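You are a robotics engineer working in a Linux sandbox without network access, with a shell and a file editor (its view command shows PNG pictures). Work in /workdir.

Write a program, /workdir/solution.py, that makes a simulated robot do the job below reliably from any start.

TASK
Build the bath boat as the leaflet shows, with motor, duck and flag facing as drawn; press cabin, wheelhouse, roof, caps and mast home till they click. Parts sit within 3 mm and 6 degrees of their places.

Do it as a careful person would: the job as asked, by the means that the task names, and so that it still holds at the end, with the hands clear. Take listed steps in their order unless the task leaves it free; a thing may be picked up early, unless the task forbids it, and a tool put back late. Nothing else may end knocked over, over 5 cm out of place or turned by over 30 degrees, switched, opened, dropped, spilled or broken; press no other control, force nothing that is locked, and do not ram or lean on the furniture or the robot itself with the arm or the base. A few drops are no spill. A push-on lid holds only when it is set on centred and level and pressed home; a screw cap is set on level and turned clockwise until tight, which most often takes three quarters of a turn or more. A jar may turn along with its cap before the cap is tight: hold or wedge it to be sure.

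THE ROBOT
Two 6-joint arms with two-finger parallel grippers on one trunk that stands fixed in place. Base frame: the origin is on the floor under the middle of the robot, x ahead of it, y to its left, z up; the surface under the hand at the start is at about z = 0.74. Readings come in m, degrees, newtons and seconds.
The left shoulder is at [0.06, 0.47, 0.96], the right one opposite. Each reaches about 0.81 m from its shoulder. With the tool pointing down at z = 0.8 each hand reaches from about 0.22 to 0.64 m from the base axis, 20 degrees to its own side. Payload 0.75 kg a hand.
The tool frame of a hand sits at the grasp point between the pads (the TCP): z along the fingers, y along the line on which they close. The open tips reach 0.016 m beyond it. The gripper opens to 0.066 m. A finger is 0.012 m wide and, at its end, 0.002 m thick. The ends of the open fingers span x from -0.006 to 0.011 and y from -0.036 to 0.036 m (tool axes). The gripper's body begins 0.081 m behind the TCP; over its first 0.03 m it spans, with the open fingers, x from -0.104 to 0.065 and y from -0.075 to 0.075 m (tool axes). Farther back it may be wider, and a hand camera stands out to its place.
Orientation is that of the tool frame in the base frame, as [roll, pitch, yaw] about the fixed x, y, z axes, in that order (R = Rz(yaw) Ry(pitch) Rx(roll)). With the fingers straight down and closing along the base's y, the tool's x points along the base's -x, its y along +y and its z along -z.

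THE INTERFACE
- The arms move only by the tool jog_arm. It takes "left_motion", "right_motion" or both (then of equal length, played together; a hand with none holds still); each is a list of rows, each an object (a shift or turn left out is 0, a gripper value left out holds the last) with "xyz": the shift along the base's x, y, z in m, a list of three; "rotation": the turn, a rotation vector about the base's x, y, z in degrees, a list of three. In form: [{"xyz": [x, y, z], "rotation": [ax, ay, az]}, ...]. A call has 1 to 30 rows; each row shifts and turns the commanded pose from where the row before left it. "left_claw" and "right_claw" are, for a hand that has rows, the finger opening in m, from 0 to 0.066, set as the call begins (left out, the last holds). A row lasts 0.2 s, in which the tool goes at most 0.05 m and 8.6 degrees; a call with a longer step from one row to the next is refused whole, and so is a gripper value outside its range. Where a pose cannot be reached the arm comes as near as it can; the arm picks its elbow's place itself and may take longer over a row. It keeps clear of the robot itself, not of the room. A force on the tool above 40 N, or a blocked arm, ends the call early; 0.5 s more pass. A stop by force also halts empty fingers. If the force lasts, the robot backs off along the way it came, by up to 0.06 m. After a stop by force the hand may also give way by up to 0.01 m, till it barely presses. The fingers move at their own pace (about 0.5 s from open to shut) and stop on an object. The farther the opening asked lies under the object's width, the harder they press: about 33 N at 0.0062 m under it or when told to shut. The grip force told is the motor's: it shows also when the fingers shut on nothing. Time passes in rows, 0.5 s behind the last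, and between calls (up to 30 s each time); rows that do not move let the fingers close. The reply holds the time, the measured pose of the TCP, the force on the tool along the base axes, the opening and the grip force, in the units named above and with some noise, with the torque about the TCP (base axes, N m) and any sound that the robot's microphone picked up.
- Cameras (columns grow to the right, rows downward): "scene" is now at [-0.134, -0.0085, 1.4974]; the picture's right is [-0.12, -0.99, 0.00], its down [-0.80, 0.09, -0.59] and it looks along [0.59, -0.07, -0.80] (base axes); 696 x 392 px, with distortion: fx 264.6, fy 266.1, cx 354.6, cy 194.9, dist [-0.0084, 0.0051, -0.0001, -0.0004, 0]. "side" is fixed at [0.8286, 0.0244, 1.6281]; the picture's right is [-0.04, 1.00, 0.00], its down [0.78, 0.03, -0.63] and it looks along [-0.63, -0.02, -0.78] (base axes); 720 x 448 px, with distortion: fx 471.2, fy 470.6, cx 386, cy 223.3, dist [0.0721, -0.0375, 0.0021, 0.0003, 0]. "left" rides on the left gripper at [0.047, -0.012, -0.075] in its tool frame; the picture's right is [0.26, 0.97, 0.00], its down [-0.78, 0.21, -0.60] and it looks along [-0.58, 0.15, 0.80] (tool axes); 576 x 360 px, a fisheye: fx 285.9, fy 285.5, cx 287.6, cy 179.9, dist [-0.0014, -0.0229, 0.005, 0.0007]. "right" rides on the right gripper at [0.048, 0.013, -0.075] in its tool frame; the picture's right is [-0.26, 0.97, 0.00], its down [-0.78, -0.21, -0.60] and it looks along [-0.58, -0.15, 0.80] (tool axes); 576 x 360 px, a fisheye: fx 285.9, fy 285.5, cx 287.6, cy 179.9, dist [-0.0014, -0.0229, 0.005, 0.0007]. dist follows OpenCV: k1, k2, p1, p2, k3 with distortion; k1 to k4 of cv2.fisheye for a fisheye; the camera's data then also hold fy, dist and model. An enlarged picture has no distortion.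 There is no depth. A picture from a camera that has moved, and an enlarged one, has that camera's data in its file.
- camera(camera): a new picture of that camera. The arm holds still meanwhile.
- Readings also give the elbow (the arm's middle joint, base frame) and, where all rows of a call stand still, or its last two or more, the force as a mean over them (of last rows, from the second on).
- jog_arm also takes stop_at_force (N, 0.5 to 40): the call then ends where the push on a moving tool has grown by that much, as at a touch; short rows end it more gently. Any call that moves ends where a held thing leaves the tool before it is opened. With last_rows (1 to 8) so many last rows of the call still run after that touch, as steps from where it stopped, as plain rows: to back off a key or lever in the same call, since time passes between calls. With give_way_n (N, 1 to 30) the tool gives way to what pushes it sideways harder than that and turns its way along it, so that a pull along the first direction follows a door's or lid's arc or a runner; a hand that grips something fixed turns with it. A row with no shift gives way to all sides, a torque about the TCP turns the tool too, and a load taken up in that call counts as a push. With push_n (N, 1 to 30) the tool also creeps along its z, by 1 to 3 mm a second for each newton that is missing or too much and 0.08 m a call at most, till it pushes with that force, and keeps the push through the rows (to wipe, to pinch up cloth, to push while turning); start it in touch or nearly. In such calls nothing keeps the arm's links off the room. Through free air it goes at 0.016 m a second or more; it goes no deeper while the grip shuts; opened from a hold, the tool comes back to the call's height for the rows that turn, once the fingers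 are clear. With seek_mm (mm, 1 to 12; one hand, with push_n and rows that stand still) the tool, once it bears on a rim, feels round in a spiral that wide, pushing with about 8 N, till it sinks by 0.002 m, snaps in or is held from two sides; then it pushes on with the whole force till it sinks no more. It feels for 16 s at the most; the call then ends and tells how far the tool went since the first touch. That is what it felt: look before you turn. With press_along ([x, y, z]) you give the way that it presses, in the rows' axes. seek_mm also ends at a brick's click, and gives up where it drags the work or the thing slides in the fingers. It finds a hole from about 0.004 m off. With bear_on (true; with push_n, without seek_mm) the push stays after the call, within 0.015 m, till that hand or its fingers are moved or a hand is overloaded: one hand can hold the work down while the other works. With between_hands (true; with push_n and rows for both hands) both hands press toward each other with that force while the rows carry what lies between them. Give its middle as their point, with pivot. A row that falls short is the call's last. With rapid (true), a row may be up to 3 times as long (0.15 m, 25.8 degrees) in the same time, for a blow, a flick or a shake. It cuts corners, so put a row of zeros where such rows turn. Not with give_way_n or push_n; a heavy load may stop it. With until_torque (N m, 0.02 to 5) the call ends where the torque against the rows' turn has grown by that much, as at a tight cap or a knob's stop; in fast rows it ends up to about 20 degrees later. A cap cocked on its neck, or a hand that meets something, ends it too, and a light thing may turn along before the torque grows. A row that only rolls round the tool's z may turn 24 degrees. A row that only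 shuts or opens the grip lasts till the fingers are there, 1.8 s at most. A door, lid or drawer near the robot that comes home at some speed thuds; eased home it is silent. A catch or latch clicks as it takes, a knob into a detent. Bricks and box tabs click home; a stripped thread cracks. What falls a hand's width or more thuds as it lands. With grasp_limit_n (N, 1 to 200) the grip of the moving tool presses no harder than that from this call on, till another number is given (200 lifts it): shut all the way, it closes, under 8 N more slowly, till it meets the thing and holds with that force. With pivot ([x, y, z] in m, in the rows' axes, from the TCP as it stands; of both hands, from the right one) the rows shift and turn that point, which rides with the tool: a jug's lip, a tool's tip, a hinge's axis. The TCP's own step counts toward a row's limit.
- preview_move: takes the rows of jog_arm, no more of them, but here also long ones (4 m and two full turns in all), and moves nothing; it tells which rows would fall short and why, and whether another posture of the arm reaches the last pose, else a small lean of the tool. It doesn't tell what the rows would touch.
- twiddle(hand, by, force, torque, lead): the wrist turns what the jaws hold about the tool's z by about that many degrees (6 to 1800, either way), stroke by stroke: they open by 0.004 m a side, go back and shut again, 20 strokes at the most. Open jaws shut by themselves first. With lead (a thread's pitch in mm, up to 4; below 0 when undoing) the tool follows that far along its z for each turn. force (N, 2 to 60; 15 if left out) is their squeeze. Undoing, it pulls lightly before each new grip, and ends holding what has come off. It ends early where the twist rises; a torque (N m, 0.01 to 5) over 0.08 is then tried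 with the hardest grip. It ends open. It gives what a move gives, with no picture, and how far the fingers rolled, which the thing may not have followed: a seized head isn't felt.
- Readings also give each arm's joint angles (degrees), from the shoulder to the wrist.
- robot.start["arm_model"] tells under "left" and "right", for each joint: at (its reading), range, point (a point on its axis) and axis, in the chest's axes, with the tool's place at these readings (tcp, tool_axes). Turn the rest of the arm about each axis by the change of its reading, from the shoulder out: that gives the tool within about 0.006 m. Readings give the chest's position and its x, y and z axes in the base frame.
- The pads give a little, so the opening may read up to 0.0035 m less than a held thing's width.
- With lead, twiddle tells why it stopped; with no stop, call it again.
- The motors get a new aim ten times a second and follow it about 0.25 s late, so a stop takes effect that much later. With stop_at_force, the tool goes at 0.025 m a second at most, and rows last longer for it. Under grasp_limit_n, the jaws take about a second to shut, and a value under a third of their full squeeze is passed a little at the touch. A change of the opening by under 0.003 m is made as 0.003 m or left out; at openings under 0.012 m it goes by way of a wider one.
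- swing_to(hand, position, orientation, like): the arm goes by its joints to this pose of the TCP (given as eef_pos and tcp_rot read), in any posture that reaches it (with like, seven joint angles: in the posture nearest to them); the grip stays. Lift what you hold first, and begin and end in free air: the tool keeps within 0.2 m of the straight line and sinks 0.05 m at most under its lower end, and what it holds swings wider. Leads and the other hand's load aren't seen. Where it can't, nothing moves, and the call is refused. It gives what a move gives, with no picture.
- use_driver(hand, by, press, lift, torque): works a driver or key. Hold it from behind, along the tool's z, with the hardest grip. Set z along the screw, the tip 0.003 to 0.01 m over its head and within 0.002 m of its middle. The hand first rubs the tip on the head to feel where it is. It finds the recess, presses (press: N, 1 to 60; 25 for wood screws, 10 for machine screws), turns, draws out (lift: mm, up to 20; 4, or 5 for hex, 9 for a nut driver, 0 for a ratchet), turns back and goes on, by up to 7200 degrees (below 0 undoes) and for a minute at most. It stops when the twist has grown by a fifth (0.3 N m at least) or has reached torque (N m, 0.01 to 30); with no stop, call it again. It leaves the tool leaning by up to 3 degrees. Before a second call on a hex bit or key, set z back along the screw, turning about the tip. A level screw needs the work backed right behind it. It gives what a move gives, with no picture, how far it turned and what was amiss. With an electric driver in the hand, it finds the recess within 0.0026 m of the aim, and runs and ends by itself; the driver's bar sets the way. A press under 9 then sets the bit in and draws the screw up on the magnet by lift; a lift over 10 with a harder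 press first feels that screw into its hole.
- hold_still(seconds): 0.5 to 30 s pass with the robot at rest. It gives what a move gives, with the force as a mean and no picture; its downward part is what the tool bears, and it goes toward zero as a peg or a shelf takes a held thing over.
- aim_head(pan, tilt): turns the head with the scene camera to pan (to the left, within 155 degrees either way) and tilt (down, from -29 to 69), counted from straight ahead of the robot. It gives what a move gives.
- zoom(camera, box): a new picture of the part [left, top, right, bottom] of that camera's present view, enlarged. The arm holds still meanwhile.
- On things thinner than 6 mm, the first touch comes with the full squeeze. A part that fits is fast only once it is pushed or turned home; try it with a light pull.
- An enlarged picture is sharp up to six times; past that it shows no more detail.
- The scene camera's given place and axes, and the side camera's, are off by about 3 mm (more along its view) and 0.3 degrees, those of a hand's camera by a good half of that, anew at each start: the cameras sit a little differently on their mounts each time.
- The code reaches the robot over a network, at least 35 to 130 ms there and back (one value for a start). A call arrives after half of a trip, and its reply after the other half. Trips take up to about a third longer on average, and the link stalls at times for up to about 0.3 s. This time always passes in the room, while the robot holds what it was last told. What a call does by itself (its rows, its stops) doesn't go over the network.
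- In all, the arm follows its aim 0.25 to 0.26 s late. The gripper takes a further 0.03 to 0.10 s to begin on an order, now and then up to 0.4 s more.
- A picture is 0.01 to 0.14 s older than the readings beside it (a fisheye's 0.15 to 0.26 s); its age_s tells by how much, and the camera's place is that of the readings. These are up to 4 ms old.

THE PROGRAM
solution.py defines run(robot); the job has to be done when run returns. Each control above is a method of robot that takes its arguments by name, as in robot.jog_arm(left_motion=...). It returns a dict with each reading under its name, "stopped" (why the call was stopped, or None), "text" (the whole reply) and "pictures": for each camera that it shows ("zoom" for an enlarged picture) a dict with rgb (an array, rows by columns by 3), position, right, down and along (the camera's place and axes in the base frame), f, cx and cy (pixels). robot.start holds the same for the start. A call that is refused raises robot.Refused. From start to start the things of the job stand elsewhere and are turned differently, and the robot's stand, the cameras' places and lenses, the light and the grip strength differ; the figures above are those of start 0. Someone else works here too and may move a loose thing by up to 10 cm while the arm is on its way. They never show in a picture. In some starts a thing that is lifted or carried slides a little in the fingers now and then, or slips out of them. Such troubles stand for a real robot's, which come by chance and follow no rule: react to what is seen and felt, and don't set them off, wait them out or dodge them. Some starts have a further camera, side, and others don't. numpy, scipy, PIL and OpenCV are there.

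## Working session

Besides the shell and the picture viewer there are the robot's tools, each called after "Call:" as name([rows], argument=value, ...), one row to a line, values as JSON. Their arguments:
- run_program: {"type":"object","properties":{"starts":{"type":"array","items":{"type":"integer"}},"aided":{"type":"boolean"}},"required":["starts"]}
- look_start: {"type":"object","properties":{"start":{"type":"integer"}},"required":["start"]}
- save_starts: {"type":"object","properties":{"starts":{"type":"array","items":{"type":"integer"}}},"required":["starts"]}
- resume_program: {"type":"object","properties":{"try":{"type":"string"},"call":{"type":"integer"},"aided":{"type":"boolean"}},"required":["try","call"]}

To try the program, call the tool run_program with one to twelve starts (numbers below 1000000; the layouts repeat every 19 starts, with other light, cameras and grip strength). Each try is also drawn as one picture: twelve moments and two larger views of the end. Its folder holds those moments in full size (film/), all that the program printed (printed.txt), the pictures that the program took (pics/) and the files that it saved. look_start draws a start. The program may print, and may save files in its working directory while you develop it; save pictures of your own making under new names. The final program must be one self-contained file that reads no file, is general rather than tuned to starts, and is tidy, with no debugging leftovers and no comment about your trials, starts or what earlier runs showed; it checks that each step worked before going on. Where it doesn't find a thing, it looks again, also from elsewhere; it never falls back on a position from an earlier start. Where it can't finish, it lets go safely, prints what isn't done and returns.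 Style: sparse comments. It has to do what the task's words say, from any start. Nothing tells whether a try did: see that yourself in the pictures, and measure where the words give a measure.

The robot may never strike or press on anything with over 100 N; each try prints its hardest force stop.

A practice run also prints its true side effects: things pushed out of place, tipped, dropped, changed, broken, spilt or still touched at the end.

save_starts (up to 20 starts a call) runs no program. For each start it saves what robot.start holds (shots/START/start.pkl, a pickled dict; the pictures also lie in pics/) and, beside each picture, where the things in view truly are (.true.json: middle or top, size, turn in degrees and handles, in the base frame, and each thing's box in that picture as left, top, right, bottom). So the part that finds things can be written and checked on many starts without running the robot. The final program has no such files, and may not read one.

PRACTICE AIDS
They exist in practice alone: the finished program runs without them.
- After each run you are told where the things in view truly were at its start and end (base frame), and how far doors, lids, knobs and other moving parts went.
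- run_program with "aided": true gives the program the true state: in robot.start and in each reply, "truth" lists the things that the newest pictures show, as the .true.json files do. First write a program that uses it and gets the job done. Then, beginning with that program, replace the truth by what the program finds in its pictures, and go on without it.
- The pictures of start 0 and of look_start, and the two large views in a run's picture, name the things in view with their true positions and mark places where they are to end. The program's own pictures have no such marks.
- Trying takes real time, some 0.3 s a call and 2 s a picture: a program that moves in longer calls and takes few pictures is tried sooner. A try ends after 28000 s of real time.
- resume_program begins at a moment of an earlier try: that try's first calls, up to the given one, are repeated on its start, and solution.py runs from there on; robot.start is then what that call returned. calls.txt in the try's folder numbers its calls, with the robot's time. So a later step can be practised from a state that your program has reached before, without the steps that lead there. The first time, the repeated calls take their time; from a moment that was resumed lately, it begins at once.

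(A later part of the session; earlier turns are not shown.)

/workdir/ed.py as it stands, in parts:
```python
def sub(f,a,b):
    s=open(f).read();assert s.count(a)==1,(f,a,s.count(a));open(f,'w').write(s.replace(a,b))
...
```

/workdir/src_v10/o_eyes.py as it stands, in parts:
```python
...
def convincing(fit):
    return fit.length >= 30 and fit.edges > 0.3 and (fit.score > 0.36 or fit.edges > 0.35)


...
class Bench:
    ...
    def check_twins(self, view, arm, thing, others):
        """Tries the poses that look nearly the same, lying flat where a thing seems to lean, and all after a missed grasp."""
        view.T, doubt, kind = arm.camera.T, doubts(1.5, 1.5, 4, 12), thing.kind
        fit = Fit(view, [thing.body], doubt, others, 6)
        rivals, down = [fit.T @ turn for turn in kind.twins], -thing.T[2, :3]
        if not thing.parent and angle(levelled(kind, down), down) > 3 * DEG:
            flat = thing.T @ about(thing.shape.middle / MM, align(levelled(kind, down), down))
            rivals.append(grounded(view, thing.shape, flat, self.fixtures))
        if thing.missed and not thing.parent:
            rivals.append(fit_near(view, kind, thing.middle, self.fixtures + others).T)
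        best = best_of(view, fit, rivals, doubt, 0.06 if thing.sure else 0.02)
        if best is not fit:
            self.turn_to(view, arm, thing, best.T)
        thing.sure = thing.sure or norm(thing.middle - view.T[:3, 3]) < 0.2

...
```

View /tmp/m.png

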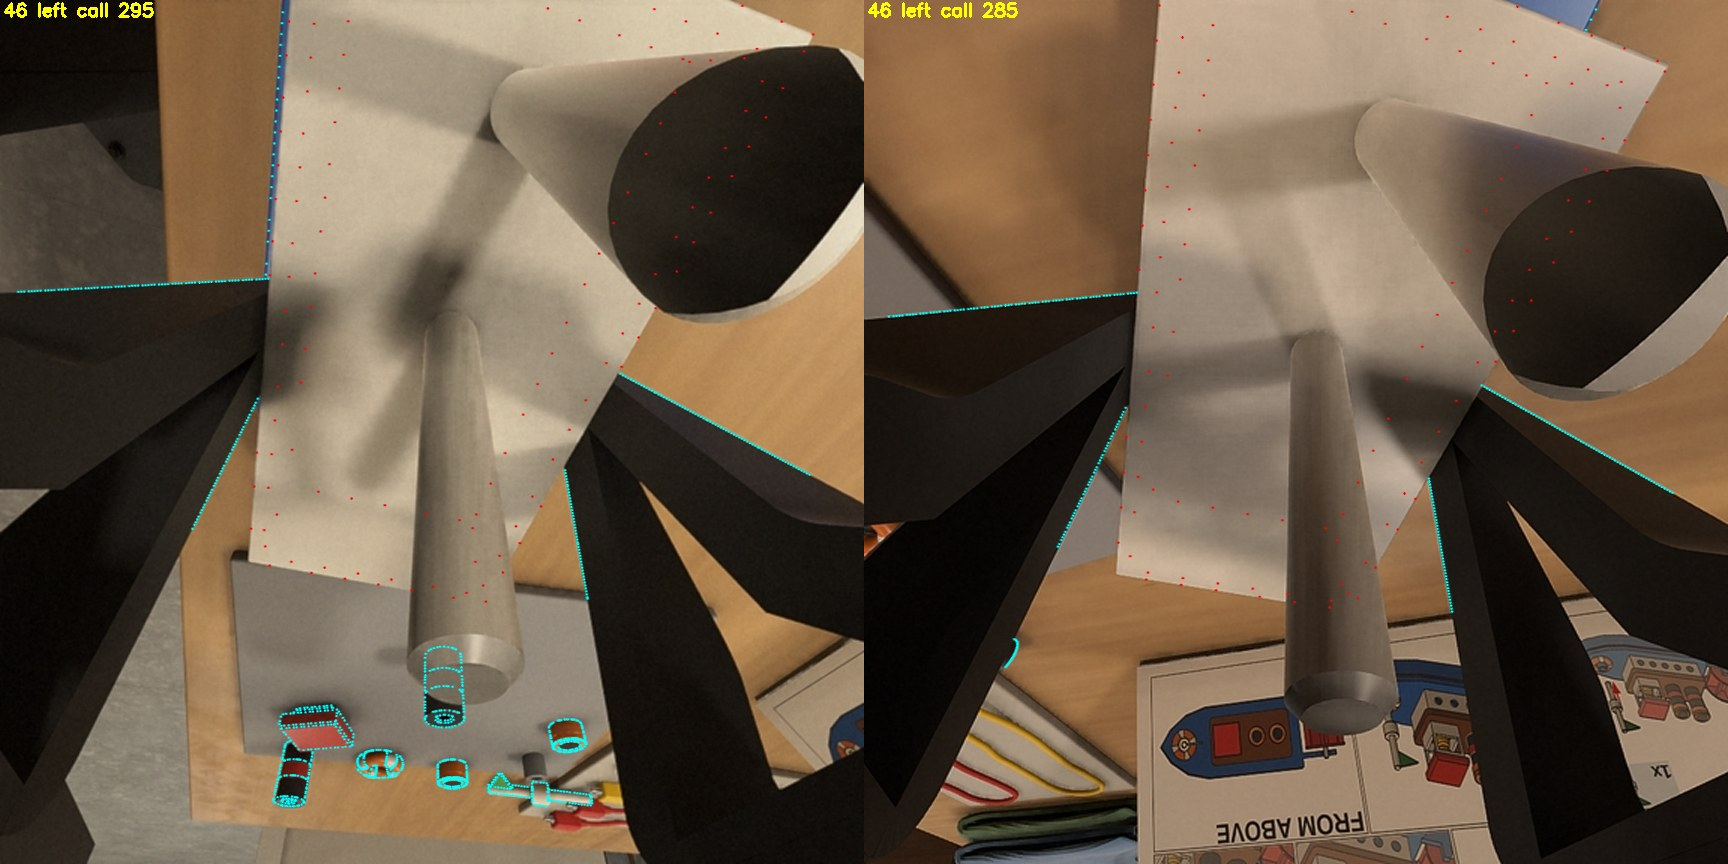

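```bash
cd /workdir && python3 - <<'E'
from ed import *
f='src/o_eyes.py'
sub(f,'''        if best is not fit:
            self.turn_to''','''        if best is not fit and convincing(best) and (thing is not arm.held or best.edges > fit.edges):
            self.turn_to''')
E
for f in $(grep -l "has slid" runs/0{29,30,33,34,35,38}_*/log.txt); do echo "== $f"; grep -B7 "TROUBLE .*has slid" $f | grep -E "fit|turn_to|in hand|TROUBLE|find_again" | cut -c1-135; done
```

```text
== runs/029_start43/log.txt
[114]     fit duck         ok  e0.42 p2.1 n300 m3 [2.7, -1.2, -1.9] [0.3, 0.7, 0.3]
[114]     fit motor        ok  e0.46 p2.4 n300 m5 [0.1, -0.9, -2.2] [0.2, 0.2, -0.2]
[114]     in hand [-0.6, -0.2, 5.2] [-0.5, 3.5, 0.1] offset [2.9, -3.1, 24.5] tilt 4.1
[114] TROUBLE the motor has slid in the fingers
[474]     fit wheelhouse   BAD e0.22 p0.0 n300 m3 [0.7, -0.6, 1.0] [-0.5, -0.3, -0.4]
[474]     fit wheelhouse   ok  e0.54 p0.1 n300 m0 [0.0, -0.0, 0.0] [0.0, 0.0, -0.0]
[474]     find_again wheelhouse True
[474]     in hand [4.6, -0.2, 2.4] [0.2, -0.7, 0.2] offset [5.0, 2.2, 26.4] tilt 2.1
[474] TROUBLE the wheelhouse has slid in the fingers
== runs/029_start46/log.txt
[486]     fit hull         ok  e0.55 p1.8 n300 m2 [0.5, 1.2, 1.1] [0.3, -0.1, 0.2]
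[486]     fit deck         ok  e0.71 p2.1 n153 m0 [-0.1, -0.3, 0.2] [0.0, 0.0, -0.0]
[486]     fit roof         ok  e0.48 p2.4 n300 m4 [0.1, 0.1, 1.1] [2.8, -3.1, 0.1]
[486]     in hand [1.5, 0.2, -0.2] [-1.4, 10.1, 0.1] offset [4.9, 5.0, 35.5] tilt 7.7
[486] TROUBLE the roof has slid in the fingers
== runs/029_start53/log.txt
[272]     fit hull         ok  e0.59 p2.1 n300 m1 [0.6, -0.4, 0.8] [-0.2, -0.0, 0.1]
[272]     fit paddle wheel BAD e0.30 p0.9 n300 m7 [-0.2, 0.5, -1.4] [-2.1, -3.8, 0.6]
[272]     fit paddle wheel ok  e0.55 p1.1 n300 m0 [-0.0, -0.1, -0.1] [-0.1, 0.1, -0.1]
[272]     find_again paddle wheel True
[272]     in hand [-0.1, -0.7, 6.3] [1.5, -0.9, -0.1] offset [1.4, -5.8, 37.1] tilt 2.0
[272] TROUBLE the paddle wheel has slid in the fingers
[992]     fit hull         ok  e0.54 p1.7 n184 m4 [-0.2, -0.3, 0.2] [-0.1, -0.1, -0.4]
[992]     fit mast         ok  e0.41 p-0.3 n300 m0 [0.0, -0.1, 0.1] [-0.0, -0.0, -0.1]
[992]     turn_to mast [-0.0, 0.1, 0.2] [0.2, 0.5, -40.0]
[992]     fit mast         BAD e0.20 p-0.3 n300 m2 [-0.1, 1.3, -1.4] [-1.8, 0.3, 1.5]
[992]     in hand [-1.0, -0.0, -1.0] [-0.0, -1.0, 41.2] offset [9.6, 10.0, 43.4] tilt 0.5
[992] TROUBLE the mast has slid in the fingers
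[1003]     fit hull         ok  e0.57 p1.8 n180 m6 [-0.3, -0.0, 0.3] [-0.1, -0.1, -0.4]
[1003]     fit mast         ok  e0.36 p-0.0 n300 m1 [-0.6, 0.6, -1.7] [-0.6, -1.7, -2.1]
[1003]     turn_to mast [-0.2, 0.2, 0.5] [-0.7, 0.4, 42.1]
[1003]     fit mast         ok  e0.41 p0.0 n300 m0 [-0.0, -0.0, -0.0] [-0.0, -0.1, 0.1]
[1003]     in hand [-0.7, 0.0, -0.4] [0.1, 0.1, 1.2] offset [0.4, -4.2, 21.9] tilt 1.0
[1003] TROUBLE the mast has slid in the fingers
[1008]     fit hull         ok  e0.54 p1.8 n190 m1 [0.1, -0.2, -0.1] [-0.0, -0.0, -0.1]
[1008]     fit mast         ok  e0.43 p-0.4 n300 m1 [0.2, -0.3, 0.4] [0.5, 0.4, -0.2]
[1008]     turn_to mast [0.0, 0.0, 0.4] [-0.3, 1.1, -42.7]
[1008]     fit mast         ok  e0.41 p-0.1 n300 m0 [-0.0, 0.0, 0.0] [0.0, 0.0, 0.1]
[1008]     in hand [-1.0, 0.0, -1.0] [-0.1, -1.0, 45.5] offset [8.0, 10.3, 45.7] tilt 1.6
[1008] TROUBLE the mast has slid in the fingers
[1016]     fit hull         ok  e0.57 p1.9 n163 m2 [-0.3, 0.3, 0.4] [-0.0, 0.0, -0.1]
[1016]     fit mast         ok  e0.36 p0.0 n300 m1 [-0.4, 0.2, -0.7] [0.0, -0.5, -0.5]
[1016]     turn_to mast [-0.2, 0.0, -0.0] [-0.9, 0.1, 45.3]
[1016]     fit mast         ok  e0.41 p0.1 n300 m0 [-0.3, 0.1, -0.4] [-0.1, -0.5, -0.0]
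[1016]     in hand [-0.6, 0.1, -0.5] [0.2, -0.0, 1.3] offset [0.8, -5.7, 28.0] tilt 1.0
[1016] TROUBLE the mast has slid in the fingers
[1021]     fit hull         ok  e0.52 p1.7 n190 m0 [0.2, -0.2, -0.1] [0.0, -0.0, -0.1]
[1021]     fit mast         ok  e0.42 p-0.4 n300 m1 [0.2, -0.2, 0.3] [0.5, 0.4, -0.1]
[1021]     turn_to mast [0.0, 0.0, 0.3] [-0.1, 0.9, -42.1]
[1021]     fit mast         ok  e0.42 p-0.1 n300 m0 [0.0, -0.0, -0.0] [-0.0, -0.0, -0.0]
[1021]     in hand [-0.9, 0.0, -1.0] [-0.0, -0.9, 43.7] offset [9.8, 11.3, 48.1] tilt 1.3
[1021] TROUBLE the mast has slid in the fingers
== runs/029_start54/log.txt
[888]     fit hull         ok  e0.58 p1.8 n166 m3 [0.1, 1.2, 0.8] [0.1, -0.0, 0.2]
[888]     fit mast         ok  e0.39 p-0.4 n300 m0 [-0.0, 0.1, -0.1] [-0.0, -0.0, -0.0]
[888]     turn_to mast [0.0, 0.0, -0.4] [0.1, -0.5, -41.1]
[888]     fit mast         BAD e0.34 p-0.2 n300 m0 [-0.1, -0.0, -0.1] [-0.1, -0.0, 0.3]
[888]     in hand [-1.0, -0.2, 0.3] [-0.0, 0.2, 41.7] offset [4.6, 7.4, 44.0] tilt 0.6
[888] TROUBLE the mast has slid in the fingers
[899]     fit hull         ok  e0.62 p1.9 n175 m2 [0.4, -0.0, 0.2] [-0.1, 0.1, 0.2]
[899]     fit mast         ok  e0.40 p-0.1 n300 m0 [0.0, 0.0, 0.0] [-0.0, 0.0, -0.0]
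[899]     turn_to mast [-0.1, -0.0, 0.3] [0.4, 0.6, 43.6]
[899]     fit mast         ok  e0.45 p-0.0 n300 m0 [-0.0, -0.0, -0.0] [0.0, -0.0, -0.0]
[899]     in hand [-1.1, -0.1, -0.1] [0.0, -0.2, 0.8] offset [1.7, -7.9, 19.4] tilt 0.9
[899] TROUBLE the mast has slid in the fingers
== runs/030_start54/log.txt
[717]     fit hull         ok  e0.57 p1.7 n190 m2 [-1.2, -0.6, -0.9] [-0.2, -0.1, 0.2]
[717]     fit deck         ok  e0.50 p2.0 n300 m3 [0.3, -0.1, 0.7] [0.2, 0.3, -0.1]
[717]     fit mast         ok  e0.66 p1.3 n300 m1 [-0.4, 0.6, -0.9] [0.0, -0.1, -0.2]
[717]     in hand [-0.3, -0.4, 5.3] [-2.5, -0.9, 2.2] offset [0.9, 7.4, 43.4] tilt 0.6
[717] TROUBLE the mast has slid in the fingers
== runs/034_start78/log.txt
[226]     fit wheelhouse   ok  e0.45 p1.0 n300 m0 [-0.3, 0.2, -0.2] [-0.1, -0.1, 0.1]
[226]     fit paddle wheel BAD e0.12 p0.7 n300 m3 [-0.2, 0.8, 0.3] [2.1, -1.8, 0.7]
[226]     fit paddle wheel ok  e0.59 p2.3 n300 m0 [0.1, 0.1, 0.1] [0.1, 0.0, -0.0]
[226]     find_again paddle wheel True
[226]     in hand [16.3, -0.0, -1.5] [-0.3, 5.9, -0.5] offset [0.9, -0.2, 51.2] tilt 5.7
[226] TROUBLE the paddle wheel has slid in the fingers
[366]     fit cabin        BAD e0.15 p-0.0 n300 m10 [-0.1, -1.3, -0.2] [-3.0, 0.6, -1.0]
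[366]     fit cabin        BAD e0.14 p0.5 n300 m9 [1.8, 2.8, -9.9] [2.2, -2.0, -4.7]
[366]     turn_to cabin [11.7, 5.3, -10.7] [-8.5, 11.6, 2.4]
[366]     fit cabin        BAD e0.28 p0.9 n300 m4 [-0.8, 1.8, -1.8] [0.2, 1.0, -8.9]
[366]     find_again cabin False
[366]     in hand [12.0, 1.5, 10.8] [-1.2, -14.2, -2.4] offset [14.6, 2.6, 28.0] tilt 14.2
[366] TROUBLE the cabin has slid in the fingers
[377]     find_again hull True
[377]     fit cabin        BAD e0.07 p0.8 n300 m12 [-1.4, 0.3, -0.6] [0.2, -1.0, -0.1]
[377]     fit cabin        ok  e0.35 p1.1 n300 m0 [0.0, -0.0, -0.1] [0.0, 0.0, -0.0]
[377]     find_again cabin True
[377]     in hand [0.7, 0.2, 13.4] [1.4, -24.5, -1.6] offset [-7.9, -4.4, 7.6] tilt 10.7
[377] TROUBLE the cabin has slid in the fingers
[423]     fit hull         ok  e0.60 p1.0 n223 m0 [0.1, 0.0, 0.2] [-0.1, -0.0, 0.0]
[423]     find_again hull True
[423]     fit wheelhouse   ok  e0.39 p0.4 n300 m4 [0.2, -1.0, -0.3] [-0.3, -0.1, 0.0]
[423]     fit cabin        ok  e0.38 p0.7 n300 m0 [-0.2, -0.1, 0.2] [0.0, 0.0, -0.0]
[423]     in hand [-7.5, 2.1, 7.8] [-2.2, -34.7, -0.9] offset [-6.7, -4.4, 13.1] tilt 2.1
[423] TROUBLE the cabin has slid in the fingers
== runs/035_start74/log.txt
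[126]     fit hull         ok  e0.65 p2.2 n300 m0 [-0.1, -0.0, 0.0] [0.0, 0.2, 0.0]
[126]     in hand [0.9, -1.6, -5.0] [2.4, -0.5, -0.0] offset [1.2, -1.9, 13.5] tilt 0.8
[126] TROUBLE the hull has slid in the fingers
```

```bash
cd /workdir && head -5 runs/039_start91/calls.txt | cut -c1-300; sed -n 300,306p runs/039_start91/calls.txt | cut -c1-300; ls runs/039_start91/pics | head; ls runs/039_start91/pics | wc -l; cat hooks.py | sed -n 1,22p; cat hooks.py | sed -n 40,150p
```

```text
1 2.1 s jog_arm
2 5.3 s jog_arm
3 7.1 s jog_arm
4 10.7 s jog_arm
5 11.9 s aim_head
300 520.6 s jog_arm
301 522.5 s jog_arm
302 524.1 s jog_arm
303 524.2 s zoom
304 526.0 s jog_arm
305 527.6 s jog_arm
306 529.2 s jog_arm
000_left.json
000_left.png
000_right.json
000_right.png
000_scene.json
000_scene.png
000_side.json
000_side.png
008_scene.json
008_scene.png
356


# ---- dev hooks
import pickle, time, traceback, os
from PIL import Image
np.set_printoptions(precision=2, suppress=True, linewidth=220)
LOG = open("log.txt", "w")
STATE = dict(n=0, calls=0, fits=[], reply=None)
def log(*a): print(f"[{STATE['calls']}]", *a, file=LOG, flush=True)
class Proxy:
    def __init__(s, robot): s._r = robot; s.start = robot.start; s.Refused = robot.Refused
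    def __getattr__(s, name):
        f = getattr(s._r, name)
        def call(**k):
            STATE['calls'] += 1
            r = f(**k); STATE['reply'] = r
            if name == 'jog_arm':
                known = ('stops so far', 'time_s', 'left_', 'right_', 'chest', 'head pan', 'left joints', 'right joints')
                extra = [l for l in r['text'].split('\n') if not l.startswith(known)]
                if extra or r['stopped']: log('   TEXT', r['stopped'], extra)
            return r
        return call
wrap_method(Arm, 'send', after_send, before_send)
wrap_method(Arm, 'follow', None, lambda s, path, pace=0.04, touching=False: STATE.update(want=(path[-1], touching, pace)))
wrap_method(Arm, 'grip', lambda s, r, w: log(f"  {s.name[0]} grip {w * 1000:.1f} -> {s.width * 1000:.1f} F", np.round(s.force).astype(int).tolist(), STATE['reply'][s.name + '_finger_force']))
def after_track(s, fit, view, camera, group, hiding, beat=0):
    if fit is None: return
    name = getattr(group[0], 'name', 'fingers')
    STATE['fits'].append((name, fit, view.project(fit.outline.P)[0] if False else fit.outline.locate(fit.drawing.view)[1] * view.f / fit.drawing.view.f, group))
    log(f"    fit {name:12} {'ok ' if fit.taken else 'BAD'} e{fit.edges:.2f} p{fit.paint:.1f} n{fit.length} m{fit.change @ fit.prior @ fit.change:.0f}", *mmdeg(fit.change))
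wrap_method(Bench, 'track', after_track)
def before_look(s, arm, *focus):
    STATE['fits'] = []; STATE['n'] += 1; log(f"  LOOK {STATE['n']} {arm.name[0]}", [t.name for t in focus])
    STATE['t0'] = time.process_time()
TRUE = {'hull': 'toy boat hull', 'motor': 'clockwork motor', 'ballast': 'ballast weight', 'paddle wheel': 'paddle wheel', 'cabin': 'boat cabin', 'deck': 'upper deck', 'duck': 'duck captain', 'wheelhouse': 'wheelhouse', 'roof': 'wheelhouse roof', 'funnel': 'boat funnel', 'cap': 'funnel cap', 'life ring': 'toy life ring', 'mast': 'flag mast'}
def after_look(s, seen, arm, *focus):
    view = s.view; view.T = arm.camera.T
    im = np.ascontiguousarray(view.rgb).copy()
    im = cv2.resize(im, None, fx=1.5, fy=1.5, interpolation=cv2.INTER_CUBIC)
    taken = {id(g[0]): f.taken for _, f, _, g in STATE['fits']}
    items = [t for t in s.things if t.known and t is not s.arms[arm is s.arms[0]].held] + arm.fingers
    for t in items:
        if visible_share(view, [t.body], []) == 0: continue
        o = Drawing(view, [t.body] + in_line(view, t.body, [u.body for u in items if u is not t]), 1, 200).outline(120)
        col = {True: (0, 255, 0), False: (255, 0, 0), None: (0, 255, 255)}[taken.get(id(t))]
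        for p in (view.project(o.P)[0] + .5) * 1.5 - .5:
            cv2.circle(im, (int(p[0] * 16), int(p[1] * 16)), 10, col, -1, cv2.LINE_AA, 4)
    cv2.putText(im, f"{STATE['n']} {arm.name} call {STATE['calls']}", (3, 16), 0, 0.6, (255, 255, 0), 2)
    Image.fromarray(im).save(f"look{STATE['n']:03d}.jpg", quality=88)
    pickle.dump(dict(T=view.T, f=view.f, centre=view.centre, arm=arm.name, width=arm.width, tool=arm.tool.T, q=arm.tool.q, call=STATE['calls'],
                     jpg=cv2.imencode('.png', view.rgb)[1], truth=STATE['reply'].get('truth'), held=arm.held and s.things.index(arm.held),
                     things=[(t.name, t.T, t.known, t.built) for t in s.things]), open(f"look{STATE['n']:03d}.pkl", 'wb'))
    tr = STATE['reply'].get('truth') or []
    for t in set(focus) & set(seen):
        c = [u for u in tr if u['name'] == TRUE[t.name]]
        H = t.relative_to(arm.tool); sd = np.sqrt(np.diag(H @ s.belief.P @ H.T))
        u = min(c, key=lambda u: norm(u['centre'] - t.middle)) if c else None
        log(f"    = {t.name} at", np.round(t.middle, 4).tolist(), f"yaw {heading(t.T) / DEG:.1f} tilt {angle(t.T[:3, 2], EZ) / DEG:.1f} sd", *mmdeg(sd),
            *(['true', u['centre'], u['yaw'], u['tilt']] if u else []))
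    if s.caution: log('    offsets', arm.tool.offsets / DEG, 'cam', *mmdeg(gap(arm.mount, arm.camera.local)), f"cpu {time.process_time() - STATE['t0']:.1f}")
wrap_method(Bench, 'look', after_look, before_look)
wrap_method(Bench, 'search', lambda s, r, view, t, *a: log('  search', t.name, t.known, np.round(t.middle, 3).tolist(), f"tilt {angle(t.T[:3, 2], EZ) / DEG:.0f}"))
wrap_method(Bench, 'weigh', lambda s, r, view, t, *a: log('  weigh', t.name, t.known, np.round(t.middle, 3).tolist(), f"tilt {angle(t.T[:3, 2], EZ) / DEG:.0f}"), lambda s, view, t, *a: log('  before', t.name, t.known, np.round(t.middle, 3).tolist()))
wrap_method(Bench, 'find_again', lambda s, r, view, arm, t, first: log('    find_again', t.name, bool(r and r.taken)))
wrap_method(Bench, 'lose', None, lambda s, t: log('LOSE', t.name))
wrap_method(Bench, 'turn_to', None, lambda s, v, a, t, T: log('    turn_to', t.name, *mmdeg(gap(t.T, T))))
def after_overview(s, view, *a): Image.fromarray(view.rgb).save(f"over{STATE['calls']:04d}.jpg", quality=85)
wrap_method(Bench, 'overview', after_overview)
_trouble = Trouble.__init__
def trouble_init(s, *a): log('TROUBLE', *a); _trouble(s, *a)
Trouble.__init__ = trouble_init
def after_plan(s, m, part, seat):
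    if not m: return log('NOPLAN', part.name)
    log(f"PLAN {part.name} {m.arm.name} final {m.final} cost {m.cost:.1f} lean {angle((part.T @ m.grasp)[:3, 2], -EZ) / DEG:.0f}->{angle((m.goal @ m.grasp)[:3, 2], -EZ) / DEG:.0f} w{m.width * 1000:.0f} goal", np.round(m.goal[:3, 3], 3).tolist(), 'hold' * bool(s.hold), f't {STATE["reply"]["time_s"] if "time_s" in STATE["reply"] else 0}')
if 'Builder' in globals():
    wrap_method(Builder, 'next_move', after_plan)
    wrap_method(Builder, 'pick', None, lambda s, p, m: log('PICK', p.name))
    wrap_method(Builder, 'insert', lambda s, r, p, *a: log('PUT done, snapped', p.snapped), lambda s, p, m, seat: log('PUT', p.name))
    wrap_method(Builder, 'set_down', None, lambda s, p, m: log('SETDOWN', p.name))
    wrap_method(Builder, 'tow', lambda s, r, rel: log('TOW done', r), lambda s, rel: log('TOW', np.round(s.hull.middle, 3).tolist()))
    wrap_method(Builder, 'berth', lambda s, r: log('BERTH done', np.round(s.hull.middle, 3).tolist()), lambda s: log('BERTH'))
    wrap_method(Builder, 'let_go', None, lambda s: log('LETGO'))
    wrap_method(Builder, 'dragged', None, lambda s, pl: log('  DRAG', np.round(pl.offset / MM, 1).tolist()))
    wrap_method(Builder, 'sits', lambda s, r, p, seat, play=0: log('SITS', p.name, r, *mmdeg(s.misfit(p, seat))))
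    wrap_method(Builder, 'install', lambda s, r, seat: STATE.setdefault('done', []).append(seat.kind.name))
    wrap_method(Placing, '__init__', lambda s, r, *a: STATE.update(placing=s))
    wrap_method(Builder, 'release', None, lambda s, pl: (log(f'  RELEASE at {pl.height * 1000:.1f}'), STATE.update(placing=None)))
    def hh(s): return f"h {STATE['placing'].height * 1000:.1f}" if STATE.get('placing') and s.held else ''
    def lateral(s): return mmdeg(np.r_[STATE['placing'].offset, s.miss(*STATE['placing'].aim(0), s.tool.q)[0][3:]])
    def after_steer(s, r, goal, point=np.zeros(3), *a, **k):
        if r: log('      miss', *mmdeg(s.miss(goal, point, s.tool.q)[0]), hh(s))
    wrap_method(Arm, 'steer', after_steer)
    wrap_method(Arm, 'press', lambda s, r, f: log(f'  press {f}', np.round(s.force, 1).tolist(), hh(s), lateral(s), f'w{s.width * 1000:.1f}', 'CLICK' * s.clicked))
    wrap_method(Arm, 'shake', lambda s, r, p, f: log(f'  shake {f}', np.round(s.force).tolist(), hh(s), lateral(s), 'CLICK' * s.clicked))
    wrap_method(Builder, 'engage', lambda s, r, pl: log('  ENGAGED aside', pl.aside / MM), lambda s, pl: log(f'  ENGAGE entry {pl.entry * 1000:.1f}'))
    # checkpoints
    import io
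    def singletons():
        d = {}
        for n, v in globals().items():
            if isinstance(v, (Kind, Shape, type)) : d[n] = v
            if isinstance(v, Kind): d[n + '.shape'] = v.shape
        for i, v in enumerate(BOARDS): d[f'B{i}'] = v; d[f'B{i}.shape'] = v.shape
        return d
    def save_state(s, name):
        ids = {id(v): n for n, v in singletons().items()}; ids[id(s.robot)] = 'robot'
        class P(pickle.Pickler):
            def persistent_id(self, o): return ids.get(id(o))
        view, s.view = getattr(s, 'view', None), None
        with open(name, 'wb') as f: P(f).dump((s, STATE['calls'], STATE['n'], STATE.get('step')))
        s.view = view
    def load_state(name, robot):
        d = singletons(); d['robot'] = robot
        class U(pickle.Unpickler):
            def persistent_load(self, n): return d[n]
        s, STATE['calls'], STATE['n'], STATE['step'] = U(open(name, 'rb')).load()
        return s
    def before_install(s, seat):
        STATE['step'] = STEPS.index(seat); log(f"STEP {STATE['step']} {seat.kind.name} call {STATE['calls']}")
        try: save_state(s, f"ck{STATE['step']:02d}.pkl")
        except Exception as e: log('no checkpoint', repr(e))
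    wrap_method(Builder, 'install', None, before_install)
    def after_held(s, r, arm, part, mate=None):
        if arm.held and STATE.get('placing'): log('    in hand', *mmdeg(gap(inv(s.hold.grasp), arm.held.local)), 'offset', np.round(STATE['placing'].offset / MM, 1).tolist(), f"tilt {STATE['placing'].tilt / DEG:.1f}")
    wrap_method(Builder, 'inspect', after_held)
for extra in globals().get('MORE_HOOKS', []): extra()
_run = run
def run(robot):
    t0 = time.time()
    try: _run(Proxy(robot))
    except Exception: log(traceback.format_exc()); print(traceback.format_exc()[-700:])
    pickle.dump(SENDS, open('sends.pkl', 'wb'))
    print(f"done {len(STATE.get('done', []))} calls {STATE['calls']} looks {STATE['n']} real {time.time() - t0:.0f}s cpu {time.process_time():.0f}s")
```

```bash
cd /workdir && ls && cat mk.sh && wc -l src/*.py && grep -n "def check_twins" -A32 src/o_eyes.py
```

```text
a.txt
an1.py
an2.py
an3.py
an4.py
an5.py
arm1.pkl
arm1.py
armfit.py
b.txt
bias.py
cab.py
calib0.py
calib1.py
chk.py
ck.py
col0.py
col1.py
creep.py
creep2.py
creep3.py
crops.py
ctl.py
ctl2.py
ctl3.py
ctl4.py
ctl5.py
ctl6.py
ctl7.py
d30.txt
d34.txt
deckyaw.py
det1.py
dev.py
ds.py
duck.py
duck2.py
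duck3.py
duck4.py
e032.txt
e034.txt
e036.txt
e039.txt
e040.txt
ed.py
eng.py
exp
fingfit.py
fitall.py
fmask.py
fr.py
fr2.py
hooks.py
hooks_names.py
hull0.pkl
hullmove.py
inhand.py
jolt.py
jumps.py
kin0.py
land.py
lg.sh
lk.py
log.txt
mc.log
mc.pkl
mc.py
mc2.py
mc2_1.log
mc2_1.pkl
mc2_2.log
mc2_2.pkl
mc3.py
mc3_1.log
mc3_1.pkl
mc3_2.log
mc3_2.pkl
mem.py
mk.sh
mont.py
moved.py
ov.py
par.json
parfit.py
parts0.pkl
pics
pk.py
pl.py
plan1.py
plot.py
refine.py
rev.py
runs
sa.log
sa.pkl
sagr.py
sb.log
sb.pkl
sc.py
sc2.py
seats.py
shots
showtrue.py
sm.py
snd.py
sol_020.py
sol_029.py
sol_030.py
sol_032.py
sol_036.py
sol_039.py
solution.py
src
src_v1
src_v10
src_v2
src_v3
src_v4
src_v5
src_v6
src_v7
src_v8
src_v9
start0
sw.py
sw2.py
sw3.py
sw4.py
sw5.py
t.png
t.py
t2.png
tri.py
trk.py
trk2.py
truthlib.py
tt.py
tw.py
twins.py
wh.py
wheel2.py
wheel3.py
wheelstat.py
why2.py
why3.py
why4.py
#!/bin/bash
# dev build: pieces, an optional override, hooks
cd /workdir; cat src/*.py $1 hooks.py > solution.py; python -c "import ast;ast.parse(open('solution.py').read())"
    99 src/a_math.py
   108 src/b_shape.py
    59 src/c_colour.py
   285 src/c_parts.py
   204 src/d_view.py
   112 src/e_fit.py
   152 src/f_find.py
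    54 src/k_kin.py
   138 src/l_belief.py
   274 src/m_plan.py
   212 src/n_arm.py
   412 src/o_eyes.py
   582 src/p_job.py
  2691 total
336:    def check_twins(self, view, arm, thing, others):
337-        """Tries the poses that look nearly the same, lying flat where a thing seems to lean, and all after a missed grasp."""
338-        view.T, doubt, kind = arm.camera.T, doubts(1.5, 1.5, 4, 12), thing.kind
339-        fit = Fit(view, [thing.body], doubt, others, 6)
340-        rivals, down = [fit.T @ turn for turn in kind.twins], -thing.T[2, :3]
341-        if not thing.parent and angle(levelled(kind, down), down) > 3 * DEG:
342-            flat = thing.T @ about(thing.shape.middle / MM, align(levelled(kind, down), down))
343-            rivals.append(grounded(view, thing.shape, flat, self.fixtures))
344-        if thing.missed and not thing.parent:
345-            rivals.append(fit_near(view, kind, thing.middle, self.fixtures + others).T)
346-        best = best_of(view, fit, rivals, doubt, 0.06 if thing.sure else 0.02)
347-        if best is not fit and convincing(best) and (thing is not arm.held or best.edges > fit.edges):
348-            self.turn_to(view, arm, thing, best.T)
349-        thing.sure = thing.sure or norm(thing.middle - view.T[:3, 3]) < 0.2
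350-
351-    def check_facing(self, view, arm, duck, others):
352-        """The beak is small and often hidden, so what the pictures say of it is added up."""
353-        view.T = arm.camera.T
354-        duck.facing = 0.9 * duck.facing + beak_evidence(view, duck.T, others)
355-        best = duck.facing.argmax()
356-        if duck.facing[best] > duck.facing[[-1, 0, 1]].max() + 0.02:
357-            duck.facing = np.roll(duck.facing, -best)
358-            self.turn_to(view, arm, duck, duck.T @ DUCK_TURNS[best])
359-
360-    def vantage(self, arm, target, away, turn=None):
361-        """A pose from which a hand's camera sees a spot from so far away, and what it costs."""
362-        yaws = np.arange(0, 360, 15) * DEG
363-        sight = apply(arm.mount, away * unit([0, -0.12, 1]))
364-        T = np.array([pose(target - rz(yaw) @ DOWN @ sight, rz(yaw) @ DOWN) for yaw in yaws])
365-        cost = posture_cost(arm.tool, T) + (0 if turn is None else 1 - np.cos(yaws - turn))
366-        cost[self.relief().clearance(placed(T, arm.points(WIDE)), 15 + self.caution)[0] < (15 + self.caution) * MM] = np.inf
367-        return T[cost.argmin()], cost.min()
368-
```

```bash
cd /workdir && cp -r src src_v11 && ./mk.sh && tail -5 solution.py && cat hooks.py | head -80
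```

```text
    t0 = time.time()
    try: _run(Proxy(robot))
    except Exception: log(traceback.format_exc()); print(traceback.format_exc()[-700:])
    pickle.dump(SENDS, open('sends.pkl', 'wb'))
    print(f"done {len(STATE.get('done', []))} calls {STATE['calls']} looks {STATE['n']} real {time.time() - t0:.0f}s cpu {time.process_time():.0f}s")


# ---- dev hooks
import pickle, time, traceback, os
from PIL import Image
np.set_printoptions(precision=2, suppress=True, linewidth=220)
LOG = open("log.txt", "w")
STATE = dict(n=0, calls=0, fits=[], reply=None)
def log(*a): print(f"[{STATE['calls']}]", *a, file=LOG, flush=True)
class Proxy:
    def __init__(s, robot): s._r = robot; s.start = robot.start; s.Refused = robot.Refused
    def __getattr__(s, name):
        f = getattr(s._r, name)
        def call(**k):
            STATE['calls'] += 1
            r = f(**k); STATE['reply'] = r
            if name == 'jog_arm':
                known = ('stops so far', 'time_s', 'left_', 'right_', 'chest', 'head pan', 'left joints', 'right joints')
                extra = [l for l in r['text'].split('\n') if not l.startswith(known)]
                if extra or r['stopped']: log('   TEXT', r['stopped'], extra)
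            return r
        return call
def wrap_method(cls, name, after=None, before=None):
    old = getattr(cls, name)
    def new(self, *a, **k):
        if before: before(self, *a, **k)
        r = old(self, *a, **k)
        if after: after(self, r, *a, **k)
        return r
    setattr(cls, name, new)
def mmdeg(d): return np.round(d[:3] / MM, 1).tolist(), np.round(d[3:] / DEG, 1).tolist()
def after_follow(s, r, path, pace=0.04, touching=False):
    e = gap(s.kin.forward(path[-1]), s.kin.forward(s.tool.q))
    log(f"  {s.name[0]} go p{np.round(s.tool.T[:3, 3], 4).tolist()} off", *mmdeg(e), 'F', np.round(s.force).astype(int).tolist(), f'w{s.width * 1000:.1f}',
        'T' * touching, 'q', np.round(s.tool.q / DEG).astype(int).tolist() if pace > .02 else ''.join('-0+'[int(round(t)) + 1] for t in s.taken))
wrap_method(Arm, 'follow', after_follow)
SENDS = []
def before_send(s, orders, **k): STATE['pre'] = (s.order, s.tool.q, s.sag, time.process_time())
def after_send(s, r, orders, **k): SENDS.append(dict(arm=s.name, call=STATE['calls'], pre=STATE['pre'], orders=np.array(orders), q=s.tool.q, force=s.force, t=STATE['reply']['time_s'], held=s.held and s.held.name, opts=k, want=STATE.pop('want', None)))
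wrap_method(Arm, 'send', after_send, before_send)
wrap_method(Arm, 'follow', None, lambda s, path, pace=0.04, touching=False: STATE.update(want=(path[-1], touching, pace)))
wrap_method(Arm, 'grip', lambda s, r, w: log(f"  {s.name[0]} grip {w * 1000:.1f} -> {s.width * 1000:.1f} F", np.round(s.force).astype(int).tolist(), STATE['reply'][s.name + '_finger_force']))
def after_track(s, fit, view, camera, group, hiding, beat=0):
    if fit is None: return
    name = getattr(group[0], 'name', 'fingers')
    STATE['fits'].append((name, fit, view.project(fit.outline.P)[0] if False else fit.outline.locate(fit.drawing.view)[1] * view.f / fit.drawing.view.f, group))
    log(f"    fit {name:12} {'ok ' if fit.taken else 'BAD'} e{fit.edges:.2f} p{fit.paint:.1f} n{fit.length} m{fit.change @ fit.prior @ fit.change:.0f}", *mmdeg(fit.change))
wrap_method(Bench, 'track', after_track)
def before_look(s, arm, *focus):
    STATE['fits'] = []; STATE['n'] += 1; log(f"  LOOK {STATE['n']} {arm.name[0]}", [t.name for t in focus])
    STATE['t0'] = time.process_time()
TRUE = {'hull': 'toy boat hull', 'motor': 'clockwork motor', 'ballast': 'ballast weight', 'paddle wheel': 'paddle wheel', 'cabin': 'boat cabin', 'deck': 'upper deck', 'duck': 'duck captain', 'wheelhouse': 'wheelhouse', 'roof': 'wheelhouse roof', 'funnel': 'boat funnel', 'cap': 'funnel cap', 'life ring': 'toy life ring', 'mast': 'flag mast'}
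def after_look(s, seen, arm, *focus):
    view = s.view; view.T = arm.camera.T
    im = np.ascontiguousarray(view.rgb).copy()
    im = cv2.resize(im, None, fx=1.5, fy=1.5, interpolation=cv2.INTER_CUBIC)
    taken = {id(g[0]): f.taken for _, f, _, g in STATE['fits']}
    items = [t for t in s.things if t.known and t is not s.arms[arm is s.arms[0]].held] + arm.fingers
    for t in items:
        if visible_share(view, [t.body], []) == 0: continue
        o = Drawing(view, [t.body] + in_line(view, t.body, [u.body for u in items if u is not t]), 1, 200).outline(120)
        col = {True: (0, 255, 0), False: (255, 0, 0), None: (0, 255, 255)}[taken.get(id(t))]
        for p in (view.project(o.P)[0] + .5) * 1.5 - .5:
            cv2.circle(im, (int(p[0] * 16), int(p[1] * 16)), 10, col, -1, cv2.LINE_AA, 4)
    cv2.putText(im, f"{STATE['n']} {arm.name} call {STATE['calls']}", (3, 16), 0, 0.6, (255, 255, 0), 2)
    Image.fromarray(im).save(f"look{STATE['n']:03d}.jpg", quality=88)
    pickle.dump(dict(T=view.T, f=view.f, centre=view.centre, arm=arm.name, width=arm.width, tool=arm.tool.T, q=arm.tool.q, call=STATE['calls'],
                     jpg=cv2.imencode('.png', view.rgb)[1], truth=STATE['reply'].get('truth'), held=arm.held and s.things.index(arm.held),
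                     things=[(t.name, t.T, t.known, t.built) for t in s.things]), open(f"look{STATE['n']:03d}.pkl", 'wb'))
    tr = STATE['reply'].get('truth') or []
    for t in set(focus) & set(seen):
        c = [u for u in tr if u['name'] == TRUE[t.name]]
        H = t.relative_to(arm.tool); sd = np.sqrt(np.diag(H @ s.belief.P @ H.T))
        u = min(c, key=lambda u: norm(u['centre'] - t.middle)) if c else None
        log(f"    = {t.name} at", np.round(t.middle, 4).tolist(), f"yaw {heading(t.T) / DEG:.1f} tilt {angle(t.T[:3, 2], EZ) / DEG:.1f} sd", *mmdeg(sd),
            *(['true', u['centre'], u['yaw'], u['tilt']] if u else []))
    if s.caution: log('    offsets', arm.tool.offsets / DEG, 'cam', *mmdeg(gap(arm.mount, arm.camera.local)), f"cpu {time.process_time() - STATE['t0']:.1f}")
wrap_method(Bench, 'look', after_look, before_look)
wrap_method(Bench, 'search', lambda s, r, view, t, *a: log('  search', t.name, t.known, np.round(t.middle, 3).tolist(), f"tilt {angle(t.T[:3, 2], EZ) / DEG:.0f}"))
wrap_method(Bench, 'weigh', lambda s, r, view, t, *a: log('  weigh', t.name, t.known, np.round(t.middle, 3).tolist(), f"tilt {angle(t.T[:3, 2], EZ) / DEG:.0f}"), lambda s, view, t, *a: log('  before', t.name, t.known, np.round(t.middle, 3).tolist()))
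```

Call:
run_program(starts=[91,100])

```text
start 91: the program ran to its end; ended at 1838 s after 1066 calls; force stops 0; side effects: none; picture: runs/041_start91/film.png
truly, at the start (base frame, m): toy boat hull middle [0.339, 0.02, 0.763], turned 159.0 degrees; ballast weight middle [0.377, 0.249, 0.763], turned -20.0 degrees; clockwork motor middle [0.482, 0.231, 0.752], turned -137.0 degrees; paddle wheel middle [0.402, 0.439, 0.775], turned -93.0 degrees; upper deck middle [0.231, 0.423, 0.759], turned -93.0 degrees; duck captain middle [0.477, 0.335, 0.749], turned -57.0 degrees; boat funnel middle [0.491, -0.22, 0.751], turned 105.0 degrees; boat funnel middle [0.353, -0.13, 0.766], turned 127.0 degrees; toy life ring middle [0.39, -0.204, 0.753], turned 127.0 degrees; boat cabin middle [0.321, 0.418, 0.787], turned -93.0 degrees; wheelhouse middle [0.269, 0.259, 0.765], turned -156.0 degrees; wheelhouse roof middle [0.265, -0.326, 0.755], turned 93.0 degrees; funnel cap middle [0.341, -0.359, 0.751], turned 66.0 degrees; funnel cap middle [0.308, -0.176, 0.754], turned -70.0 degrees; flag mast middle [0.237, -0.158, 0.754], turned -2.0 degrees; boat trim board middle [0.324, -0.227, 0.752], turned -82.0 degrees
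truly, at the end (base frame, m): toy boat hull middle [0.325, 0.005, 0.763], turned -30.0 degrees; ballast weight middle [0.342, -0.004, 0.769], turned -21.0 degrees; clockwork motor middle [0.3, 0.02, 0.77], turned -30.0 degrees; paddle wheel middle [0.229, 0.061, 0.774], turned 150.0 degrees; upper deck middle [0.319, 0.009, 0.807], turned -30.0 degrees; duck captain middle [0.35, -0.009, 0.824], turned -30.0 degrees; boat funnel middle [0.31, 0.013, 0.822], turned 18.0 degrees; boat funnel middle [0.284, 0.028, 0.822], turned 158.0 degrees; toy life ring middle [0.404, -0.039, 0.775], turned 137.0 degrees; boat cabin middle [0.319, 0.009, 0.81], turned -30.0 degrees; wheelhouse middle [0.349, -0.008, 0.825], turned -29.0 degrees; wheelhouse roof middle [0.349, -0.008, 0.848], turned -120.0 degrees; funnel cap middle [0.31, 0.014, 0.847], turned 125.0 degrees; funnel cap middle [0.284, 0.029, 0.847], turned 103.0 degrees; flag mast middle [0.395, -0.035, 0.816], turned -29.0 degrees; boat parts board middle [0.323, 0.373, 0.747], turned -93.0 degrees
done 14 calls 1066 looks 171 real 1824s cpu 132s

start 100: the program ran to its end; ended at 1608 s after 899 calls; force stops 0; side effects: none; picture: runs/041_start100/film.png
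truly, at the start (base frame, m): toy boat hull middle [0.452, 0.014, 0.763], turned -126.0 degrees; ballast weight middle [0.55, 0.243, 0.763], turned 125.0 degrees; clockwork motor middle [0.515, 0.162, 0.752], turned 169.0 degrees; paddle wheel middle [0.498, 0.391, 0.775], turned -87.0 degrees; upper deck middle [0.329, 0.358, 0.759], turned -87.0 degrees; duck captain middle [0.607, 0.184, 0.749], turned -69.0 degrees; boat funnel middle [0.407, -0.23, 0.766], turned -81.0 degrees; boat funnel middle [0.339, -0.392, 0.766], turned 166.0 degrees; toy life ring middle [0.405, -0.397, 0.753], turned -124.0 degrees; boat cabin middle [0.419, 0.362, 0.787], turned -87.0 degrees; wheelhouse middle [0.352, 0.259, 0.765], turned -21.0 degrees; wheelhouse roof middle [0.347, -0.332, 0.755], turned 116.0 degrees; funnel cap middle [0.524, -0.303, 0.754], turned -164.0 degrees; funnel cap middle [0.466, -0.397, 0.754], turned 42.0 degrees; flag mast middle [0.556, -0.426, 0.748], turned -67.0 degrees; boat parts board middle [0.426, 0.317, 0.747], turned -87.0 degrees
truly, at the end (base frame, m): toy boat hull middle [0.331, 0.002, 0.763], turned -89.0 degrees; ballast weight middle [0.332, -0.017, 0.769], turned 143.0 degrees; clockwork motor middle [0.331, 0.032, 0.77], turned -89.0 degrees; paddle wheel middle [0.329, 0.113, 0.774], turned -89.0 degrees; upper deck middle [0.331, 0.01, 0.807], turned -89.0 degrees; duck captain middle [0.332, -0.025, 0.823], turned -87.0 degrees; boat funnel middle [0.33, 0.05, 0.822], turned -82.0 degrees; boat funnel middle [0.331, 0.019, 0.822], turned -118.0 degrees; toy life ring middle [0.334, -0.089, 0.775], turned -27.0 degrees; boat cabin middle [0.331, 0.009, 0.809], turned -88.0 degrees; wheelhouse middle [0.332, -0.024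, 0.825], turned 91.0 degrees; wheelhouse roof middle [0.332, -0.024, 0.848], turned -89.0 degrees; funnel cap middle [0.33, 0.049, 0.847], turned -129.0 degrees; funnel cap middle [0.331, 0.019, 0.847], turned -154.0 degrees; flag mast middle [0.333, -0.079, 0.816], turned -89.0 degrees; boat parts board middle [0.426, 0.317, 0.747], turned -87.0 degrees
done 14 calls 899 looks 145 real 1480s cpu 108s
```

```bash
cd /workdir && grep -n "TROUBLE" runs/041_start*/log.txt | head -20; cat chk.py; cat e040.txt | head -3
```

```text
runs/041_start91/log.txt:1670:[648] TROUBLE the funnel is not where it was
import numpy as np, sys
# name: (along, across, z) in the hull's frame, from the hull's middle; required heading fold
ORDER='hull ballast motor wheel deck duck funnel funnel ring cabin house roof cap cap mast'.split()
WANT=dict(ballast=([18.3],769,0),motor=([-30],770,360),wheel=([-112.4],774,180),deck=([-7.9],807,360),duck=([27.3],823.5,360),
 funnel=([-47.9,-17.9],822,0),ring=([90.5],775,0),cabin=([-7.9],809.6,360),house=([26.1],825,90),roof=([26.1],848,90),cap=([-47.9,-17.9],847,0),mast=([80.6],816,360))
for line in open(sys.argv[1]):
    s,*v=line.split(); v=np.array(v,float).reshape(15,4); h=v[0]; a=np.radians(h[3]); R=np.array([[np.cos(a),np.sin(a)],[-np.sin(a),np.cos(a)]])
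    rows=[]
    for n,p in list(zip(ORDER,v))[1:]:
        xs,z,fold=WANT[n]; q=R@(p[:2]-h[:2]); d=min(np.linalg.norm([q[0]-x,q[1],p[2]-z]) for x in xs)
        t=abs((p[3]-h[3]+fold/2)%fold-fold/2) if fold else 0
        rows.append((n,d,t,abs(p[2]-z)))
    w=max(rows,key=lambda r:r[1]); u=max(rows,key=lambda r:r[2])
    print(s,f'worst place {w[0]} {w[1]:.1f} mm | worst turn {u[0]} {u[2]:.0f} deg | worst height {max(r[3] for r in rows):.1f} mm')
100 328 -5 763 -88 329 -24 769 -175 328 24 770 -88 326 107 774 -88 328 2 807 -88 329 -32 824 -87 327 42 822 -86 328 12 822 -120 332 -96 775 -27 328 2 810 -88 329 -32 825 91 329 -32 848 -179 328 12 847 -48 327 42 847 27 331 -86 816 -88
91 328 3 763 -30 344 -6 769 11 302 17 770 -30 231 58 774 150 321 6 807 -31 351 -12 824 -32 313 12 822 12 287 27 822 157 407 -42 775 153 321 6 810 -30 350 -12 825 149 350 -12 848 59 313 11 847 -59 287 26 847 -98 398 -38 816 -30
94 272 -27 763 -89 273 -45 769 141 272 3 770 -89 270 85 774 -89 272 -19 807 -89 273 -55 824 -86 272 21 822 -63 271 -10 822 24 274 -116 775 -178 272 -19 810 -89 273 -53 825 -89 273 -53 848 -89 271 21 847 62 272 -9 847 -23 274 -107 816 -88
```

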